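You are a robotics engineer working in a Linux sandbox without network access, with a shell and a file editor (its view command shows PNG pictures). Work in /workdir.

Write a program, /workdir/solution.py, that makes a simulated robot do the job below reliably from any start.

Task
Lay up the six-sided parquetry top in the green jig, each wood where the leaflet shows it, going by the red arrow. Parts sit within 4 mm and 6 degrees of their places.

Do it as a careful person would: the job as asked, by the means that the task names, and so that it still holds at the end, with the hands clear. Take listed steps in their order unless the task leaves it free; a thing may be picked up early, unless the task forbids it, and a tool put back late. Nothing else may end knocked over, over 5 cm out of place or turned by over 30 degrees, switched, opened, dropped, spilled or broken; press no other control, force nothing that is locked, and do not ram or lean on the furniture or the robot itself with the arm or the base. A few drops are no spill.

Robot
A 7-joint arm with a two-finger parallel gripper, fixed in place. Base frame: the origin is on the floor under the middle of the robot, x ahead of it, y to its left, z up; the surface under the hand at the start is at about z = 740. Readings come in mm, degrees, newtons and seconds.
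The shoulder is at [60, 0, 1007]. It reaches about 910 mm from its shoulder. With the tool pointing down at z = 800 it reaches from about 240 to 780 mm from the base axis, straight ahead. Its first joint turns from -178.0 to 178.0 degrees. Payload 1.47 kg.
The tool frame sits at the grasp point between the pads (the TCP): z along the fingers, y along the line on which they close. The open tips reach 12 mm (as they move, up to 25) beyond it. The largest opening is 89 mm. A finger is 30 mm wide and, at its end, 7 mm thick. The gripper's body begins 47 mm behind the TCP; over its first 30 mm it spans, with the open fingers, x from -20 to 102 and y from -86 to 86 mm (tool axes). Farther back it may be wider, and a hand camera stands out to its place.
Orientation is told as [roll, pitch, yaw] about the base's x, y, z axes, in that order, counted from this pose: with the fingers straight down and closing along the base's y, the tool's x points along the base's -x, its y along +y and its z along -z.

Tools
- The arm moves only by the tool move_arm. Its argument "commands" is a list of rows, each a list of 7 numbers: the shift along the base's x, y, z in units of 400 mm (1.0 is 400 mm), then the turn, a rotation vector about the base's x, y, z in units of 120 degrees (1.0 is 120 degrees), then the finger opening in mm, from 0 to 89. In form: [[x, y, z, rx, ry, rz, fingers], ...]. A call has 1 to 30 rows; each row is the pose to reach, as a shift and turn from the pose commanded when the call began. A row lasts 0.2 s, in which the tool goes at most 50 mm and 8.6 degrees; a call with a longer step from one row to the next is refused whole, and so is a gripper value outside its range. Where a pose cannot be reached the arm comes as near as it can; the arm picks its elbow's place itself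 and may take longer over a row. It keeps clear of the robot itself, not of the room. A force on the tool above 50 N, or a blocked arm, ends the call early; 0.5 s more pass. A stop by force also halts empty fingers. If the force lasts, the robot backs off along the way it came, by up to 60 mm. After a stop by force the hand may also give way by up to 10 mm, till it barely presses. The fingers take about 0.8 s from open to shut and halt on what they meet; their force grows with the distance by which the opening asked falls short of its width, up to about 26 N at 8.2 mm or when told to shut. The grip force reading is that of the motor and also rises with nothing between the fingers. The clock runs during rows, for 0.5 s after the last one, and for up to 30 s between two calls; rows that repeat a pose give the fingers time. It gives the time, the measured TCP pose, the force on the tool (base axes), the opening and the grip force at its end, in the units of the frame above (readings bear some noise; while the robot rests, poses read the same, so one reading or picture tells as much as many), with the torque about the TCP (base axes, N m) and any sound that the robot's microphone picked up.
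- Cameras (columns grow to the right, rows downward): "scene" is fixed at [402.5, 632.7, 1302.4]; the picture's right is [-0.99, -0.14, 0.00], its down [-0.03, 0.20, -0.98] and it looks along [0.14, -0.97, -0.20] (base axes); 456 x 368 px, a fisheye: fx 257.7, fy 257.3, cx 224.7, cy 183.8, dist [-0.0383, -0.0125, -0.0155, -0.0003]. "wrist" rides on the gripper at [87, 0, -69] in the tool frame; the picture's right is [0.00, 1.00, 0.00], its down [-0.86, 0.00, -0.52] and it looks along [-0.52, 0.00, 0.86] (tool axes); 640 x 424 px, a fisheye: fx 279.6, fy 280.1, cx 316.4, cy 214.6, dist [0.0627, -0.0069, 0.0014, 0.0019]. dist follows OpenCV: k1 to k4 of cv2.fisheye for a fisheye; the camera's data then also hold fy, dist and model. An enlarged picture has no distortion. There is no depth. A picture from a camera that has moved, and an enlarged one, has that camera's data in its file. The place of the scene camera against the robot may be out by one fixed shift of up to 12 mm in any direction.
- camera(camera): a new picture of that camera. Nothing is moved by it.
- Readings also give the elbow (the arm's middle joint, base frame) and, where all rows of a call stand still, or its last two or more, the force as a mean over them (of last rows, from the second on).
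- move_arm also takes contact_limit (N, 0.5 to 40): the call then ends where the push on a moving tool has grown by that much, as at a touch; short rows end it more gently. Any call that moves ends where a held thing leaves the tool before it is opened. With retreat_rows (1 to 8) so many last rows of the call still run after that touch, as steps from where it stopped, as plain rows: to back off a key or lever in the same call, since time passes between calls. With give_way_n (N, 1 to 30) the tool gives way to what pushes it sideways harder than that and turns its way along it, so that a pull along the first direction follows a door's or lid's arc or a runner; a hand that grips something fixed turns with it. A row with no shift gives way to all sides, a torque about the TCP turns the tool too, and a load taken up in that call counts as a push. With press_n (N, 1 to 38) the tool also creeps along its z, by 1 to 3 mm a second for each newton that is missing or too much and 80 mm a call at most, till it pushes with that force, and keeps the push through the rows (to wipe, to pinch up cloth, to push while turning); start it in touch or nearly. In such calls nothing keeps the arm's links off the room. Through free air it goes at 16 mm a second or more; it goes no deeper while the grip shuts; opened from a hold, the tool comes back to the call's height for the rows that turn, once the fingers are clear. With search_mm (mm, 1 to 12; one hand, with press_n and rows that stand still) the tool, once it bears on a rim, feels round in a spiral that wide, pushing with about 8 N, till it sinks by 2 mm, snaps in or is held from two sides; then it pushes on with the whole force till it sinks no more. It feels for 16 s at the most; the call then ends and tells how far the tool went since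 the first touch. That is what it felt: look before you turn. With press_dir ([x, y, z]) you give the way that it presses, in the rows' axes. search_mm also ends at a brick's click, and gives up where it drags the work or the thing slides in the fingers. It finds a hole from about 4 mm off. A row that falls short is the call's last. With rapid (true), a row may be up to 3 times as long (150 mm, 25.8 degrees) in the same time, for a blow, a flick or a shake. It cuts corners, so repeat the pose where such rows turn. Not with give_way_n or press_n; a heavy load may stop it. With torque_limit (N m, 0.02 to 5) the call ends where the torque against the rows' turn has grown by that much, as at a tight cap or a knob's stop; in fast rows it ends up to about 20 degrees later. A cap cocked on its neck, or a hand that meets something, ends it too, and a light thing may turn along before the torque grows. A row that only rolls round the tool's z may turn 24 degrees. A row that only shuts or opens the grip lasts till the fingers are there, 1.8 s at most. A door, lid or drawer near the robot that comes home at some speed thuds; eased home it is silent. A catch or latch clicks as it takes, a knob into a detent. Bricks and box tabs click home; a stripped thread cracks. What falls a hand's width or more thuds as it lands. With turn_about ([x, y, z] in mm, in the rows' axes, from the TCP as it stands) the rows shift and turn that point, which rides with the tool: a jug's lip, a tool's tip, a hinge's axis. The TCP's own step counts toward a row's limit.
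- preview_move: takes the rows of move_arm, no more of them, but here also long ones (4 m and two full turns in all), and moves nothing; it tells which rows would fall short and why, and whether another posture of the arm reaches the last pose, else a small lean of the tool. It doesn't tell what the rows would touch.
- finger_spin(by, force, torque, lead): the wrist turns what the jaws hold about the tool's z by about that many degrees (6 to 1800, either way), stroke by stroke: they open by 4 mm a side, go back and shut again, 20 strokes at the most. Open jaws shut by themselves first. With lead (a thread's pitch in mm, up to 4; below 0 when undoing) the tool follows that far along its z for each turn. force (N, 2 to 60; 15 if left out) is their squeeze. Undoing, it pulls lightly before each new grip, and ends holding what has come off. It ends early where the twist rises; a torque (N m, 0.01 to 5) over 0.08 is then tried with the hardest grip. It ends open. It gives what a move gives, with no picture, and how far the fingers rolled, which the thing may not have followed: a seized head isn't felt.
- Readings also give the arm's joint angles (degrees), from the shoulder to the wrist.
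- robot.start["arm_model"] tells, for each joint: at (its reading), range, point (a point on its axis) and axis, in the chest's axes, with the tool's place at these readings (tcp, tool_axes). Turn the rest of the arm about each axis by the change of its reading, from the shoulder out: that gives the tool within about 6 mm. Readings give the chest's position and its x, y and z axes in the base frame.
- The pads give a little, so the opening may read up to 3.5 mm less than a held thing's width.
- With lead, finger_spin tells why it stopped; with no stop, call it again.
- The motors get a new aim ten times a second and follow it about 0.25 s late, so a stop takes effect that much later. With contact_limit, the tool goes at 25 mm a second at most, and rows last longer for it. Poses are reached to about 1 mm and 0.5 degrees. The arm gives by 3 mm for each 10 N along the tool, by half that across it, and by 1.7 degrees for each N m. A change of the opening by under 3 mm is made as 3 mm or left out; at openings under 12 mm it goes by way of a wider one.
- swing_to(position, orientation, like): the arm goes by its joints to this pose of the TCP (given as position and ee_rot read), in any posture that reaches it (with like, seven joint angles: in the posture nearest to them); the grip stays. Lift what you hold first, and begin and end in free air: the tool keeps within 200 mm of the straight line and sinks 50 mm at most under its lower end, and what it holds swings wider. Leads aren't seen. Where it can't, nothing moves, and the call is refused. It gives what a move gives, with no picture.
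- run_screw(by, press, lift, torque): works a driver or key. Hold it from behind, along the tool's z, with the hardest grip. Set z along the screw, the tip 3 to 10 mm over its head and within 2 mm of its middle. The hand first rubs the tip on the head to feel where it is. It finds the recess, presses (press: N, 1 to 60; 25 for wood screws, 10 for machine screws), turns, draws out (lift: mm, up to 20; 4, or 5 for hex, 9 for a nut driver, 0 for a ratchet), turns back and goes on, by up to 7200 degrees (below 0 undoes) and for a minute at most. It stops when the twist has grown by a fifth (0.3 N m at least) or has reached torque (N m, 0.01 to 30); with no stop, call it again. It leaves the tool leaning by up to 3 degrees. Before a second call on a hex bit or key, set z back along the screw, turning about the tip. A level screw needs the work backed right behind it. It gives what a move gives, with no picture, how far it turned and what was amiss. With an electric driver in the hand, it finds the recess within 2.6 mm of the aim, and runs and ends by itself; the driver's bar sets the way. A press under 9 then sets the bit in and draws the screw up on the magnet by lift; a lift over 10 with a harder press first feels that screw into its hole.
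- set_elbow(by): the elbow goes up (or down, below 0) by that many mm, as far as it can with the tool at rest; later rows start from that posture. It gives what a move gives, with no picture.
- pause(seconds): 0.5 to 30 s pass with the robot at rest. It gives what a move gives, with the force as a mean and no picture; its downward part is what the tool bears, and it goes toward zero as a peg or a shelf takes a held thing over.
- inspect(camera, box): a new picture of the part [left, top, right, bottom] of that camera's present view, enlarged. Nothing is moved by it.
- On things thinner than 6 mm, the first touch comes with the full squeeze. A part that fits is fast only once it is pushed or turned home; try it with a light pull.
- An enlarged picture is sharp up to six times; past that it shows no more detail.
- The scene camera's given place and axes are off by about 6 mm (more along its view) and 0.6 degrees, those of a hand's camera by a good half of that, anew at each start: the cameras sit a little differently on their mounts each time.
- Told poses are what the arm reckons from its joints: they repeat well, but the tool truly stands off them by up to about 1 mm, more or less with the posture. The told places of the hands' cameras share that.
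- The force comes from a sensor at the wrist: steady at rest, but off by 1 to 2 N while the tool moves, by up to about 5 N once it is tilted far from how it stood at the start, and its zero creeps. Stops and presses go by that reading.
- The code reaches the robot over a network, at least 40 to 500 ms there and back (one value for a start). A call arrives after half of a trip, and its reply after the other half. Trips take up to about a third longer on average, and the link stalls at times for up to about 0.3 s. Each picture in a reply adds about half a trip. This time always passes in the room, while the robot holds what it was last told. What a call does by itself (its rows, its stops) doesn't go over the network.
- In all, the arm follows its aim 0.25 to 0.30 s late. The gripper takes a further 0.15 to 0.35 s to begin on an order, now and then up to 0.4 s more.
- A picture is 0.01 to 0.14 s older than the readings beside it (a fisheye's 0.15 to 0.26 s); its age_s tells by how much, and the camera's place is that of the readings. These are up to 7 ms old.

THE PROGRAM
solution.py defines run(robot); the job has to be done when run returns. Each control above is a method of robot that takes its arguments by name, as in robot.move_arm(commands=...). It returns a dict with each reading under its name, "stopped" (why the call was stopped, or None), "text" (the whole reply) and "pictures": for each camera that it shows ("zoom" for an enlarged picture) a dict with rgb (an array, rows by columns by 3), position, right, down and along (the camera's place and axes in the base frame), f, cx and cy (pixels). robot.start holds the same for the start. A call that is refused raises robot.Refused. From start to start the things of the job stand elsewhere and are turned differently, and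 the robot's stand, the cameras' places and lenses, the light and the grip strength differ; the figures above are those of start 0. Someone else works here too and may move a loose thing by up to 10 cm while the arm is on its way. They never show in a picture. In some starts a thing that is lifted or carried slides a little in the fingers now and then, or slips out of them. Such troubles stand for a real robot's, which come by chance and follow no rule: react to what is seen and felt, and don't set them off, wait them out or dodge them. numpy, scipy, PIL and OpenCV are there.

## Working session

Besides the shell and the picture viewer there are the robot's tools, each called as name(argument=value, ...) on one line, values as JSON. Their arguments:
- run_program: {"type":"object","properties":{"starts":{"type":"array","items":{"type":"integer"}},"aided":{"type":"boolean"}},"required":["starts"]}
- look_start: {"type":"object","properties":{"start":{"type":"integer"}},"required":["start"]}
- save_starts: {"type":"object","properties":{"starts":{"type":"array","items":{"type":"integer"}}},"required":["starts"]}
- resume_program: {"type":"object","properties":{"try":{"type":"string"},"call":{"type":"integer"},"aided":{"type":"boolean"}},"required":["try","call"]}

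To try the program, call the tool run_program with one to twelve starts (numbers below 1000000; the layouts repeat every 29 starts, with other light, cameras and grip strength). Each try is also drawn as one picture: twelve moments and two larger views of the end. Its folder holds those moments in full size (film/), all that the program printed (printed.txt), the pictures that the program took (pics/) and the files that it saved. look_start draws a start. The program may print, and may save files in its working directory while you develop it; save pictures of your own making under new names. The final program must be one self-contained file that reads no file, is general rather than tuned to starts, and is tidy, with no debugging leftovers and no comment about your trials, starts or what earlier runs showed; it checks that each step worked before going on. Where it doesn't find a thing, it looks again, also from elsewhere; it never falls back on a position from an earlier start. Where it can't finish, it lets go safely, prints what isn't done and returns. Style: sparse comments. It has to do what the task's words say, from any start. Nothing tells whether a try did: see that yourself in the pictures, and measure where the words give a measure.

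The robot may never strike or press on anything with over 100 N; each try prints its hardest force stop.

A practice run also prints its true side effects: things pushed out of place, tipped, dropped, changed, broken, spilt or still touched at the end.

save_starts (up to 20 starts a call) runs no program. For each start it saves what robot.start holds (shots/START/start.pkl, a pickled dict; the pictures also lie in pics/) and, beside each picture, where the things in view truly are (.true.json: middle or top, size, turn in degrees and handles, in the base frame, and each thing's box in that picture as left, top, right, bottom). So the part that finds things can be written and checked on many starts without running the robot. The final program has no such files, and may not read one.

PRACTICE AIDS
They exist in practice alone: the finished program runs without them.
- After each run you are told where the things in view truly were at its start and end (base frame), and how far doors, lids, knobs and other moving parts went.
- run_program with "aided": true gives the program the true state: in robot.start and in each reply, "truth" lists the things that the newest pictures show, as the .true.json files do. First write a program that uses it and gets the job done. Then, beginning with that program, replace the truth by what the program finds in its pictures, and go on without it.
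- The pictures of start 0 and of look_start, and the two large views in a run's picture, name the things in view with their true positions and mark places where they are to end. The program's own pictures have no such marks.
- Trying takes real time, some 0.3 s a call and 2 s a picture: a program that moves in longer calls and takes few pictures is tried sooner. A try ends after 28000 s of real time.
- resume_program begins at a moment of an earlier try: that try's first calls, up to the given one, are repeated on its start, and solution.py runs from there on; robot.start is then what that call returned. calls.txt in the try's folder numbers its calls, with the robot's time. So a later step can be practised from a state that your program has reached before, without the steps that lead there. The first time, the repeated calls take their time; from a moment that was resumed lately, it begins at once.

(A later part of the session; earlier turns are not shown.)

```bash
cd /workdir && ls -la . src dev runs && wc -l src/*.py && cat src/00_head.py src/10_view.py src/15_edges.py
```

```text
.:
total 76
drwxr-xr-x  8 agent agent  4096 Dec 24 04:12 .
drwxr-xr-x 22 root  root   4096 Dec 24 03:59 ..
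drwxr-xr-x  2 agent agent  4096 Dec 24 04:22 dev
drwxr-xr-x  2 agent agent  4096 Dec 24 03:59 pics
drwxr-xr-x 12 agent agent  4096 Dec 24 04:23 runs
drwxr-xr-x 35 agent agent  4096 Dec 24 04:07 shots
-rw-r--r--  1 agent agent 43959 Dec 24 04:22 solution.py
drwxr-xr-x  2 agent agent  4096 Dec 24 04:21 src
drwxr-xr-x  3 agent agent  4096 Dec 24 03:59 start0

dev:
total 68
drwxr-xr-x 2 agent agent 4096 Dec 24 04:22 .
drwxr-xr-x 8 agent agent 4096 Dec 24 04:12 ..
-rw-r--r-- 1 agent agent 1912 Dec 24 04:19 cal007.pkl
-rw-r--r-- 1 agent agent  613 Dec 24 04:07 far.py
-rw-r--r-- 1 agent agent 2645 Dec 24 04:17 load.py
-rw-r--r-- 1 agent agent 2299 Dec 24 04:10 meas.py
-rw-r--r-- 1 agent agent 1675 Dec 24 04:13 rec.py
-rw-r--r-- 1 agent agent  528 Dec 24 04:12 t1.py
-rw-r--r-- 1 agent agent 2347 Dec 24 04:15 t2.py
-rw-r--r-- 1 agent agent 1069 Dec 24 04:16 t3.py
-rw-r--r-- 1 agent agent 1343 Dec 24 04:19 t4.py
-rw-r--r-- 1 agent agent  839 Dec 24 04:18 t5.py
-rw-r--r-- 1 agent agent 1120 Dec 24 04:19 t6.py
-rw-r--r-- 1 agent agent  681 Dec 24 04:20 t7.py
-rw-r--r-- 1 agent agent 1374 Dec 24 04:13 x1.py
-rw-r--r-- 1 agent agent 3256 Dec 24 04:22 x2.py
-rw-r--r-- 1 agent agent 1764 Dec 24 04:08 xlib.py

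runs:
total 48
drwxr-xr-x 12 agent agent 4096 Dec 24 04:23 .
drwxr-xr-x  8 agent agent 4096 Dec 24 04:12 ..
drwxr-xr-x  3 agent agent 4096 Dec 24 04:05 003_start1
drwxr-xr-x  4 agent agent 4096 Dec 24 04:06 004_start14
drwxr-xr-x  4 agent agent 4096 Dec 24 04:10 006_start14
drwxr-xr-x  4 agent agent 4096 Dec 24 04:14 007_start1
drwxr-xr-x  4 agent agent 4096 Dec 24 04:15 007_start13
drwxr-xr-x  4 agent agent 4096 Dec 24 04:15 007_start16
drwxr-xr-x  4 agent agent 4096 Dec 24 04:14 007_start19
drwxr-xr-x  4 agent agent 4096 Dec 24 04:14 007_start25
drwxr-xr-x  4 agent agent 4096 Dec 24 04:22 008_start20
drwxr-xr-x  4 agent agent 4096 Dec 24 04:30 009_start20

src:
total 56
drwxr-xr-x 2 agent agent 4096 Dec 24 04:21 .
drwxr-xr-x 8 agent agent 4096 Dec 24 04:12 ..
-rw-r--r-- 1 agent agent 2521 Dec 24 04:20 00_head.py
-rw-r--r-- 1 agent agent 3270 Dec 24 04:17 10_view.py
-rw-r--r-- 1 agent agent 5430 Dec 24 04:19 15_edges.py
-rw-r--r-- 1 agent agent 3557 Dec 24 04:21 20_jig.py
-rw-r--r-- 1 agent agent 7413 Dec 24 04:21 30_parts.py
-rw-r--r-- 1 agent agent 3681 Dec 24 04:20 40_leaflet.py
-rw-r--r-- 1 agent agent 5793 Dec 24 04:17 50_arm.py
-rw-r--r-- 1 agent agent 7363 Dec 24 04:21 60_bench.py
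   99 src/00_head.py
   77 src/10_view.py
  103 src/15_edges.py
   79 src/20_jig.py
  152 src/30_parts.py
   72 src/40_leaflet.py
  130 src/50_arm.py
  142 src/60_bench.py
  854 total
"""Lays up the six-sided parquetry top in the green jig, following the leaflet.

Lengths are in mm, angles in degrees, and poses are 4 x 4 matrices in the base frame.
"""
import itertools
import math

import cv2
import numpy as np
from scipy.optimize import linear_sum_assignment, minimize
from scipy.spatial import ConvexHull
from scipy.spatial.transform import Rotation

TABLE_Z = 740.0
THICK = 20.0
CHAMFER = 0.8
PITCH = 45.0

# The jig's frame: origin in the middle of the board's top, x the way the arrow points.
BOARD_THICK = 8.5
BOARD_X = (-150.0, 142.0)
BOARD_Y = 124.0
FENCE_IN, FENCE_OUT, FENCE_HALF, FENCE_HIGH, FENCE_BEVEL = 100.2, 118.3, 48.1, 8.0, 2.0
ARROW_X = -138.0

WOODS = ("maple", "cherry", "walnut")


class Trouble(Exception):
    """A step did not work out."""


# ---------------------------------------------------------------- geometry

def unit(angle):
    return np.array([math.cos(math.radians(angle)), math.sin(math.radians(angle)), 0.0])


def heading(vector):
    return math.degrees(math.atan2(vector[1], vector[0]))


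def wrap(angle, period=360.0):
    return (angle + period / 2) % period - period / 2


def frame(place=(0, 0, 0), turn=(0, 0, 0)):
    pose = np.eye(4)
    pose[:3, :3] = cv2.Rodrigues(np.radians(np.asarray(turn, float)))[0]
    pose[:3, 3] = place
    return pose


def level(place, yaw):
    return frame(place, (0, 0, yaw))


def inverse(pose):
    return np.linalg.inv(pose)


def apply(pose, points):
    return np.asarray(points, float) @ pose[:3, :3].T + pose[:3, 3]


def raised(pose, by):
    return frame((0, 0, by)) @ pose


def yaw_of(pose):
    return heading(pose[:, 0])


def turn_between(first, second):
    return Rotation.from_matrix(second[:3, :3] @ first[:3, :3].T).as_rotvec(degrees=True)


def distance(first, second):
    return float(np.linalg.norm(first[:2, 3] - second[:2, 3]))


def grid(xs, ys, z=0.0):
    x, y = np.meshgrid(xs, ys)
    return np.dstack([x, y, np.full(x.shape, z)])


def spread(start, end, spacing, margin=0.0):
    start, end = np.asarray(start, float), np.asarray(end, float)
    length = np.linalg.norm(end - start)
    count = max(1, round((length - 2 * margin) / spacing))
    along = margin + (np.arange(count) + 0.5) * (length - 2 * margin) / count
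    return start + along[:, None] * (end - start) / length


def tip_reach(width):
    """How far the finger tips stand beyond the TCP at this opening."""
    return float(np.interp(width, [0, 22, 38, 50, 60, 75, 89], [24.2, 25.2, 24.4, 22.9, 21.0, 17.1, 12.3]))


# ---------------------------------------------------------------- pictures

def camera_pose(picture):
    pose = frame(picture["position"])
    axes = np.column_stack([picture["right"], picture["down"], picture["along"]])
    pose[:3, :3] = Rotation.from_matrix(axes).as_matrix()
    return pose


class View:
    """A wrist picture, with the camera's pose corrected by the error of its mount."""

    def __init__(self, picture, tool, width, on_tool, mount):
        self.rgb = np.asarray(picture["rgb"], np.float32)
        self.focal = np.array([picture["f"], picture.get("fy", picture["f"])])
        self.centre = np.array([picture["cx"], picture["cy"]])
        self.fisheye = picture["dist"] if picture.get("model") == "fisheye" else None
        # The told axes are finer than the tool's; the place is tied to the TCP, as the fingers are.
        self.told = camera_pose(picture)
        self.told[:3, 3] = tool[:3, 3] - self.told[:3, :3] @ inverse(on_tool)[:3, 3]
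        self.pose = self.told @ mount
        self.tool, self.width = tool, width

    @property
    def eye(self):
        return self.pose[:3, 3]

    def project(self, points):
        local = (points - self.eye) @ self.pose[:3, :3]
        flat = local[..., :2] / np.maximum(local[..., 2:], 1e-3)
        if self.fisheye is not None:
            radius = np.linalg.norm(flat, axis=-1, keepdims=True) + 1e-9
            angle = np.arctan(radius)
            flat = flat * angle * np.polyval([*self.fisheye[::-1], 1.0], angle ** 2) / radius
        return flat * self.focal + self.centre

    def shows(self, points, border=3):
        """Which points lie in the picture and are not behind the hand."""
        pixels = self.project(points)
        size = np.array(self.rgb.shape[1::-1])
        seen = ((pixels > border) & (pixels < size - 1 - border)).all(-1)
        if self.fisheye is not None:
            seen &= np.linalg.norm(pixels - self.centre, axis=-1) < 0.5 * size[0]
        to_tool = inverse(self.tool)
        eye, local = apply(to_tool, self.eye), apply(to_tool, points)
        for x in (18.0, 0.0, -18.0):
            share = (eye[0] - x) / np.maximum(eye[0] - local[..., 0], 1e-3)
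            out = np.abs(eye[1] + share * (local[..., 1] - eye[1])) - self.width / 2
            back = tip_reach(self.width) - eye[2] - share * (local[..., 2] - eye[2])
            finger = (back > -2.5) & (out > -1.5) & (out < 11 + 0.25 * back)
            links = (back > 34) & (out > -1.5 - 1.2 * (back - 34)) & (out < 50 + 0.3 * back)
            seen &= ~((share < 1) & (finger | links | (back > 56)))
        return seen

    def colours(self, points):
        return sample(self.rgb, self.project(points))


def sample(image, pixels):
    flat = np.clip(pixels, -9, 9999).reshape(-1, 2).astype(np.float32)
    padded = np.resize(flat, (len(flat) // 512 + 1, 512, 2))
    values = cv2.remap(image, padded, None, cv2.INTER_LINEAR, borderMode=cv2.BORDER_REPLICATE)
    return values.reshape(-1, *image.shape[2:])[:len(flat)].reshape(pixels.shape[:-1] + image.shape[2:])


def warmth(rgb):
    return np.log((rgb[..., 0] + 12) / (rgb[..., 2] + 12))


def redness(rgb):
    return np.log((rgb[..., 0] + 12) / (rgb[..., 1] + 12))


def lightness(rgb):
    return np.log(rgb.mean(-1) + 12)


class Solid:
    """A convex body, as its faces and as points along its edges."""

    def __init__(self, corners):
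        self.corners = np.array(corners, float)
        self.faces = np.unique(ConvexHull(self.corners).equations.round(5) + 0.0, axis=0)
        on_face = abs(self.above(self.corners)) < 0.01
        points, ways, sides = [], [], []
        for pair in itertools.combinations(range(len(self.faces)), 2):
            ends = self.corners[on_face[:, pair].all(1)]
            if len(ends) == 2 and np.linalg.norm(ends[1] - ends[0]) > 12:
                along = spread(ends[0], ends[1], 2.5, margin=2.0)
                points += list(along)
                ways += [(ends[1] - ends[0]) / np.linalg.norm(ends[1] - ends[0])] * len(along)
                sides += [pair] * len(along)
        self.points, self.ways, self.sides = np.array(points), np.array(ways), np.array(sides)

    def above(self, points):
        return points @ self.faces[:, :3].T + self.faces[:, 3]

    def edges(self, eye, facing):
        """Edge points at which so many faces are turned to the eye: 1 on the outline, 2 on creases."""
        chosen = (self.above(eye) > 0)[self.sides].sum(1) == facing
        points, ways = self.points[chosen], self.ways[chosen]
        outward = np.einsum("ij,ij->i", np.cross(points - eye, ways), points - self.corners.mean(0))
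        return points, ways * np.sign(outward)[:, None]

    def hides(self, eye, points, grow=1.0):
        start, end = self.above(eye) - grow, self.above(points) - grow
        change = np.where(abs(end - start) < 1e-9, 1e-9, end - start)
        enter = np.where(change < 0, -start / change, 0.0).max(-1)
        leave = np.where(change > 0, -start / change, 1.0).min(-1)
        return enter < np.minimum(leave, 1.0)


class Match:
    """Where a picture shows the given edge points of a body, sought within reach (mm).

    A point's twin lies on a parallel edge that may be found in its stead.
    """

    def __init__(self, view, pose, points, ways, reach, warm_inside=False, twins=None):
        self.view, self.points, self.twins = view, points, twins
        world = apply(pose, points)
        pixels = view.project(world)
        along = view.project(apply(pose, points + 0.1 * ways)) - pixels
        along /= np.linalg.norm(along, axis=1, keepdims=True) + 1e-12
        self.normals = along[:, ::-1] * (-1, 1)
        self.scale = view.focal[0] / np.linalg.norm(world - view.eye, axis=1)
        limit = np.maximum(reach * self.scale, 2.0)
        steps = np.arange(-math.ceil(limit.max(initial=0)) - 2, math.ceil(limit.max(initial=0)) + 2.1, 0.5)
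        spots = pixels[:, None] + steps[:, None] * self.normals[:, None]
        profile = sum(sample(view.rgb, spots + side * along[:, None]) for side in (-1.5, 0, 1.5)) / 3
        inner, outer, steps = profile[:, :-4], profile[:, 4:], steps[2:-2]
        contrast = np.linalg.norm(inner - outer, axis=2)
        relative = contrast / (30 + profile.mean((1, 2)))[:, None]
        warm = np.reshape(warm_inside, (-1, 1)) * (warmth(inner) - warmth(outer))
        merit = (relative + 3 * warm) * np.exp(-0.7 * (steps / limit[:, None]) ** 2)
        peak = (contrast >= np.roll(contrast, 1, 1)) & (contrast > np.roll(contrast, -1, 1))
        merit = np.where(peak & (abs(steps) <= limit[:, None]), merit, 0.0)
        each, best = np.arange(len(points)), merit.argmax(1).clip(1, len(steps) - 2)
        before, at, after = (contrast[each, best + k] for k in (-1, 0, 1))
        offset = steps[best] + (0.25 * (after - before) / np.maximum(2 * at - before - after, 1e-6)).clip(-0.5, 0.5)
        self.found = pixels + offset[:, None] * self.normals
        self.weight = np.clip((merit[each, best] - 0.03) / 0.12, 0, 1)

    def errors(self, pose):
        """The distances (mm) between the edges found and those of the body at this pose."""
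        def offsets(points):
            return ((self.found - self.view.project(apply(pose, points))) * self.normals).sum(1) / self.scale

        own = offsets(self.points)
        other = own if self.twins is None else offsets(self.twins)
        return np.where(abs(other) < abs(own), other, own)

    def agreement(self, pose, within):
        return float(np.sum((self.weight > 0.15) & (abs(self.errors(pose)) < within)) / max(len(self.points), 1))


def improve(errors_at, weights, x, slack, reach):
    """One robust least-squares step on x, which is drawn toward zero the more, the smaller its slack."""
    errors, stiffness = errors_at(x), 1 / np.asarray(slack, float) ** 2
    slope = np.column_stack([errors_at(x + 0.01 * way) - errors for way in np.eye(len(x))]) / 0.01
    step = np.zeros(len(x))
    for width in (2 * reach, reach, reach / 2, reach / 3):
        weight = weights / (1 + ((errors + slope @ step) / width) ** 2) ** 2
        step = np.linalg.solve(slope.T @ (weight[:, None] * slope) + np.diag(stiffness),
                               -slope.T @ (weight * errors) - stiffness * x)
    return x + step


def adjust(matcher, anchor, slack, reaches, start=(0, 0, 0, 0, 0, 0)):
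    """The pose near anchor that fits the edges which matcher(pose, reach) finds."""
    def pose(x):
        return anchor @ frame(x[:3], x[3:])

    x = np.array(start, float)
    for reach in reaches:
        match = matcher(pose(x), reach)
        x = improve(lambda trial: match.errors(pose(trial)), match.weight, x, slack, reach)
    return pose(x), match
```

```bash
cd /workdir && cat src/20_jig.py src/30_parts.py src/40_leaflet.py
```

```text
# ---------------------------------------------------------------- the jig

FENCE_ANGLES = range(30, 360, 60)


def on_fence(points, grow):
    return np.any([(abs(points @ unit(angle) - (FENCE_IN + FENCE_OUT) / 2) < (FENCE_OUT - FENCE_IN) / 2 + grow)
                   & (abs(points @ unit(angle + 90)) < FENCE_HALF + grow) for angle in FENCE_ANGLES], axis=0)


def spot_jig(view, table_z):
    """The rough pose of the empty jig, by its ring of fences and its red arrow, or None."""
    span = np.arange(-640, 640, 4.0)
    points = grid(view.eye[0] + span, view.eye[1] + span, table_z + BOARD_THICK + FENCE_HIGH)
    rgb, seen = view.colours(points), view.shows(points)
    pale = lightness(rgb) + 2 * warmth(rgb) - 2 * abs(redness(rgb))
    ridges = cv2.morphologyEx(pale, cv2.MORPH_TOPHAT, cv2.getStructuringElement(cv2.MORPH_ELLIPSE, (11, 11)))
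    ridges = np.clip(ridges / 0.5, 0, 1) * seen
    best = (0.0, None, None)
    for yaw in range(0, 60, 3):
        window = apply(level((0, 0, 0), -yaw), grid(*[np.arange(-144, 145, 4.0)] * 2))
        fences, around = on_fence(window, 0), on_fence(window, 14) & ~on_fence(window, 4)
        match = cv2.filter2D(ridges, -1, fences / fences.sum() - around / around.sum())
        _, score, _, (column, row) = cv2.minMaxLoc(match)
        if score > best[0]:
            best = (score, points[row, column] - (0, 0, FENCE_HIGH), yaw)
    score, place, yaw = best
    if score < 0.4:
        return None
    patch = grid(ARROW_X + np.arange(-12, 13, 2), np.arange(-12, 13, 2))
    poses = [level(place, yaw + 60 * k) for k in range(6)]
    red = []
    for pose in poses:
        rgb = view.colours(apply(pose, patch))
        red.append(np.mean((redness(rgb) > 0.5) & (warmth(rgb) < 1.3 * redness(rgb))))
    return poses[int(np.argmax(red))] if max(red) > 0.1 else None


FENCES = [Solid(apply(level((0, 0, 0), angle),
                      [(x, y, z) for y in (-FENCE_HALF, FENCE_HALF)
                       for x, z in ((FENCE_IN, 0), (FENCE_IN, FENCE_HIGH - FENCE_BEVEL),
                                    (FENCE_IN + FENCE_BEVEL, FENCE_HIGH), (FENCE_OUT, FENCE_HIGH), (FENCE_OUT, 0))]))
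          for angle in FENCE_ANGLES]


def in_sight(view, points, parts=()):
    seen = view.shows(points)
    for part in parts:
        seen &= ~part.hides(view.eye, points)
    return seen


def match_fences(view, jig, reach, parts=()):
    eye = apply(inverse(jig), view.eye)
    points, ways = (np.vstack(column) for column in zip(*(fence.edges(eye, 1) for fence in FENCES)))
    seen = in_sight(view, apply(jig, points), parts)
    return Match(view, jig, points[seen], ways[seen], reach, warm_inside=True)


def calibrate(views, jig):
    """The camera mount's error and the jig's pose that best explain the views, and how well they do."""
    def arrange(x):
        for view in views:
            view.pose = view.told @ frame(x[:3], x[3:6])
        return jig @ level(x[6:9], x[9])

    def errors(x):
        pose = arrange(x)
        return np.concatenate([match.errors(pose) for match in matches])

    x, slack = np.zeros(10), [1, 1, 1, 0.1, 0.1, 0.1, 50, 50, 0.002, 50]
    for count in range(1, len(views) + 1):
        for reach in (14, 14, 8, 4) + (3, 2) * (count == len(views)):
            matches = [match_fences(view, arrange(x), reach) for view in views[:count]]
            x = improve(errors, np.concatenate([match.weight for match in matches]), x, slack, 1.5 * reach)
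    pose = arrange(x)
    return frame(x[:3], x[3:6]), pose, min(match.agreement(pose, 1.5) for match in matches)


# ---------------------------------------------------------------- the parts

FLAT = (50, 50, 0.01, 0.01, 0.01, 50)


class Shape:
    """A chamfered prism about its middle; grips are the headings of its parallel sides."""

    def __init__(self, outline, across, grips, symmetry):
        self.outline, self.across, self.grips, self.symmetry = np.array(outline, float), across, grips, symmetry
        high = THICK / 2
        self.solid = Solid(np.vstack([self.ring(0, CHAMFER - high), self.ring(0, high - CHAMFER),
                                      self.ring(-CHAMFER, -high), self.ring(-CHAMFER, high)]))
        self.sharp = Solid(np.vstack([self.ring(-CHAMFER / 2, side * (high - CHAMFER / 2)) for side in (-1, 1)]))
        face = grid(np.arange(-60, 60, 3), np.arange(-30, 30, 3), high).reshape(-1, 3)
        self.face = face[self.outside(face) < -3]

    @property
    def normals(self):
        ways = np.roll(self.outline, -1, 0) - self.outline
        return ways[:, ::-1] * (1, -1) / np.linalg.norm(ways, axis=1, keepdims=True)

    def ring(self, grow, z):
        after, before = self.normals, np.roll(self.normals, 1, 0)
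        corners = self.outline + grow * (after + before) / (1 + (after * before).sum(1, keepdims=True))
        return np.column_stack([corners, np.full(len(corners), z)])

    def outside(self, points):
        """How far the points lie outside the outline, seen from above."""
        offsets = points[..., None, :2] - self.outline
        ways = np.roll(self.outline, -1, 0) - self.outline
        share = np.clip((offsets * ways).sum(-1) / (ways ** 2).sum(-1), 0, 1)
        depth = (offsets * self.normals).sum(-1).max(-1)
        return np.where(depth > 0, np.linalg.norm(offsets - share[..., None] * ways, axis=-1).min(-1), depth)


LOZENGE = Shape([(38.3, 0), (0, 22.1), (-38.3, 0), (0, -22.1)], 38.3, (30, 150, 210, 330), 180)
STRIP = Shape([(57.3, -10.9), (44.7, 10.9), (-44.7, 10.9), (-57.3, -10.9)], 21.8, (0, 180), 360)


class Part:
    def __init__(self, kind, pose, merit=0.0):
        self.kind, self.pose, self.merit = kind, pose, merit
        self.shape = STRIP if kind == "strip" else LOZENGE

    def hides(self, eye, points):
        own = inverse(self.pose)
        return self.shape.solid.hides(apply(own, eye), apply(own, points))

    def outside(self, points):
        return self.shape.outside(apply(inverse(self.pose), points))

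    def overlaps(self, other):
        return np.mean(other.outside(apply(self.pose, self.shape.face)) < 0) > 0.1

    def surround(self, margin):
        return apply(self.pose, np.vstack([self.shape.ring(0, 0) + margin * unit(a) for a in range(0, 360, 45)]))


def part_matcher(view, shape, others=()):
    def matcher(pose, reach):
        eye = apply(inverse(pose), view.eye)
        outline, creases = shape.solid.edges(eye, 1), shape.sharp.edges(eye, 2)
        points, ways = (np.vstack(pair) for pair in zip(outline, creases))
        on_outline = np.arange(len(points)) < len(outline[0])
        # A side's lower edge is often lost in its shadow, and its upper edge may be lit like the face.
        paired = (abs(ways[:, 2]) < 0.5) & (~on_outline | (points[:, 2] * eye[2] < 0))
        twins = np.where(paired[:, None], points * (1, 1, -1), points)
        seen = in_sight(view, apply(pose, points), others)
        match = Match(view, pose, points[seen], ways[seen], reach, on_outline[seen], twins[seen])
        match.share_seen = seen.mean()
        return match
    return matcher


def fit_merit(view, shape, pose, others=(), least_seen=0.75):
    """From 0 to 1: how well the picture bears out every side of a part at this pose."""
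    match = part_matcher(view, shape, others)(pose, 2.5)
    if match.share_seen < least_seen:
        return 0.0
    good = (match.weight > 0.5) & (abs(match.errors(pose)) < 0.7 + 0.7 / match.scale)
    side = ((match.points[:, None, :2] - shape.outline) * shape.normals).sum(-1).argmax(1)
    upper, lower = match.points[:, 2] > 0.4 * THICK, match.points[:, 2] < -0.4 * THICK
    shares = [[good[(side == k) & rim].mean() for rim in (upper, lower) if ((side == k) & rim).sum() > 3]
              for k in range(len(shape.outline))]
    shares = [max(pair) for pair in shares if pair]
    return float(np.mean(shares) + min(shares)) / 2 - 0.1 * (4 - len(shares)) if shares else 0.0


def tone(view, shape, pose):
    """Warmth, redness and lightness of a part's face against what lies round it."""
    face, around = apply(pose, shape.face), apply(pose, [72 * unit(a) for a in range(0, 360, 6)])
    face, around = (np.median(view.colours(points[view.shows(points)]), axis=0) for points in (face, around))
    return np.array([measure(face) - measure(around) for measure in (warmth, redness, lightness)])


def likely_places(view, points, allowed):
    """Spots of a level grid (3 mm cells) where a patch of wood has about the size of a part."""
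    rgb, seen = view.colours(points), view.shows(points)
    wood = warmth(rgb) + 0.25 * np.maximum(lightness(rgb), np.median(lightness(rgb)[seen]))
    wood[~seen] = np.median(wood[seen])
    ground = cv2.medianBlur(np.clip(100 * wood, 0, 255).astype(np.uint8), 51) / 100
    wood = np.clip((wood - ground - 0.05) / 0.2, 0, 1).astype(np.float32)
    window = grid(*[np.arange(-27, 28) * 3.0] * 2)
    found = []
    for shape in (LOZENGE, STRIP):
        scores = []
        for yaw in range(0, 180, 10):
            outside = shape.outside(apply(level((0, 0, 0), -yaw), window))
            inner, outer = outside < 0, (outside > 7) & (outside < 17)
            scores.append(cv2.filter2D(wood, -1, inner / inner.sum() - outer / outer.sum()))
        best = cv2.GaussianBlur(np.max(scores, axis=0), (0, 0), 1.0)
        peaks = (best > 0.3) & (best >= cv2.dilate(best, np.ones((9, 9)))) & allowed & seen
        found += [(best[row, column], shape, points[row, column], 10 * np.argmax(scores, axis=0)[row, column])
                  for row, column in np.argwhere(peaks)]
    return sorted(found, key=lambda entry: -entry[0])


def find_parts(view, middle, radius, floor_z, allowed):
    """The parts that lie flat at floor_z within radius of middle."""
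    span = np.arange(-radius - 80, radius + 80, 3.0)
    points = grid(middle[0] + span, middle[1] + span, floor_z + THICK / 2)
    near = np.linalg.norm(points[..., :2] - middle[:2], axis=-1) < radius
    parts = []
    for _, shape, place, yaw in likely_places(view, points, near & allowed(points)):
        if any(part.merit > 0.9 and part.outside(place) < 0 for part in parts):
            continue
        for turn in ((0, 180) if shape is STRIP else (0, 30, -30, 60, -60, 90)):
            pose, _ = adjust(part_matcher(view, shape), level(place, yaw + turn), FLAT, (10, 7, 4, 2))
            merit = fit_merit(view, shape, pose)
            if merit > 0.5:
                parts.append(Part("strip" if shape is STRIP else wood_of(view, pose), pose, merit))
            if merit > 0.95 and shape is LOZENGE:
                break
    return distinct(parts)


def wood_of(view, pose):
    warm, red, light = tone(view, LOZENGE, pose)
    if red < 0.19 and light > -0.1:
        return "maple"
    return "cherry" if warm + light > 0.42 else "walnut"


def distinct(parts):
    kept = []
    for part in sorted(parts, key=lambda part: -part.merit):
        if not any(part.overlaps(other) for other in kept):
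            kept.append(part)
    return kept


# ---------------------------------------------------------------- the leaflet

# The leaflet's frame: origin in the middle of its foot, x into the card. PLAN maps the jig onto its plan view.
LEAFLET = Solid([(x, y, z) for y in (-211, 211) for x, z in ((-2, 0), (164, 288), (200, 288), (200, 0))])
PLAN = frame(turn=(0, -60, 0)) @ frame((70, -126, 0)) @ np.diag([0.355, 0.355, 0.355, 1])


def plan_shades(points):
    """Roughly how light the plan view is printed at these points of the jig."""
    x, y = points[..., 0], points[..., 1]
    out = np.max([points @ unit(angle) for angle in FENCE_ANGLES], axis=0)
    board = (x > BOARD_X[0]) & (x < BOARD_X[1]) & (abs(y) < BOARD_Y)
    return np.select([out < FENCE_IN - STRIP.across, out < FENCE_IN, on_fence(points, 0), board],
                     [0.4, 0.55, 0.6, 0.15], 1.0).astype(np.float32)


def fit_leaflet(view, guess):
    points = grid(np.arange(-170, 150, 4.0), np.arange(-170, 170, 4.0)).reshape(-1, 3)
    shades = plan_shades(points)

    def pose(x):
        about = frame(PLAN[:3, 3])
        return guess @ about @ level((x[0], x[1], 0), x[2]) @ inverse(about)

    def unlikeness(x):
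        return -np.corrcoef(shades, view.colours(apply(pose(x) @ PLAN, points)).mean(-1))[0, 1]

    result = minimize(unlikeness, np.zeros(3), method="Nelder-Mead",
                      options={"initial_simplex": 4 * np.eye(4, 3), "xatol": 0.05})
    return pose(result.x), -result.fun


def spot_leaflet(view, table):
    """The pose of the leaflet, which stands behind the jig, and how alike it looks."""
    card = grid(np.arange(-170, 150, 9.0), np.arange(-720, 720, 9.0))
    pattern = plan_shades(card[abs(card[:, 0, 1]) < 170])
    best = (-1.0, None)
    for away, turn in itertools.product(range(150, 420, 6), range(-24, 25, 8)):
        pose = table @ level((away, PLAN[1, 3], 0), turn) @ frame((0, -PLAN[1, 3], 0))
        shown = view.colours(apply(pose @ PLAN, card)).mean(-1)
        match = cv2.matchTemplate(shown, pattern, cv2.TM_CCOEFF_NORMED).ravel()
        if match.max() > best[0]:
            best = (match.max(), pose @ frame((0, PLAN[1, 1] * card[match.argmax() + len(pattern) // 2, 0, 1], 0)))
    return fit_leaflet(view, best[1])


def read_plan(view, leaflet):
    """The twelve lozenges that the plan view shows, as parts in the jig's frame, or None."""
    def colours(points):
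        return view.colours(apply(leaflet @ PLAN, points))

    radius = PITCH / math.sqrt(3)
    knots = [PITCH * (i * unit(0) + j * unit(60)) for i in range(-3, 3) for j in range(-3, 3)]
    triangles = [[middle for middle in (knot + k * radius * unit(30) for knot in knots)
                  if max(middle @ unit(angle) for angle in FENCE_ANGLES) < 1.7 * PITCH] for k in (1, 2)]
    # Two triangles make one lozenge where no joint is drawn between them.
    joints = np.array([[np.ptp(colours(spread(a, b, 1.0)), axis=0).sum() if np.linalg.norm(a - b) < 1.1 * radius
                        else 1e6 for b in triangles[1]] for a in triangles[0]])
    pairs = [(triangles[0][i], triangles[1][j]) for i, j in zip(*linear_sum_assignment(joints))]
    light = [lightness(np.median(colours(spread(a, b, 1.0)), axis=0)) for a, b in pairs]
    order = np.argsort(light)[::-1]
    if min(light[order[k - 1]] - light[order[k]] for k in (4, 8)) < 0.04:
        return None
    return [Part(WOODS[rank // 4], level((a + b) / 2 + (0, 0, THICK / 2), heading(b - a) + 90))
            for rank, (a, b) in enumerate(pairs[k] for k in order)]


def border_plan():
    middle = FENCE_IN - 0.2 - STRIP.across / 2
    return [Part("strip", level(middle * unit(angle) + (0, 0, THICK / 2), angle + 90)) for angle in FENCE_ANGLES]
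```

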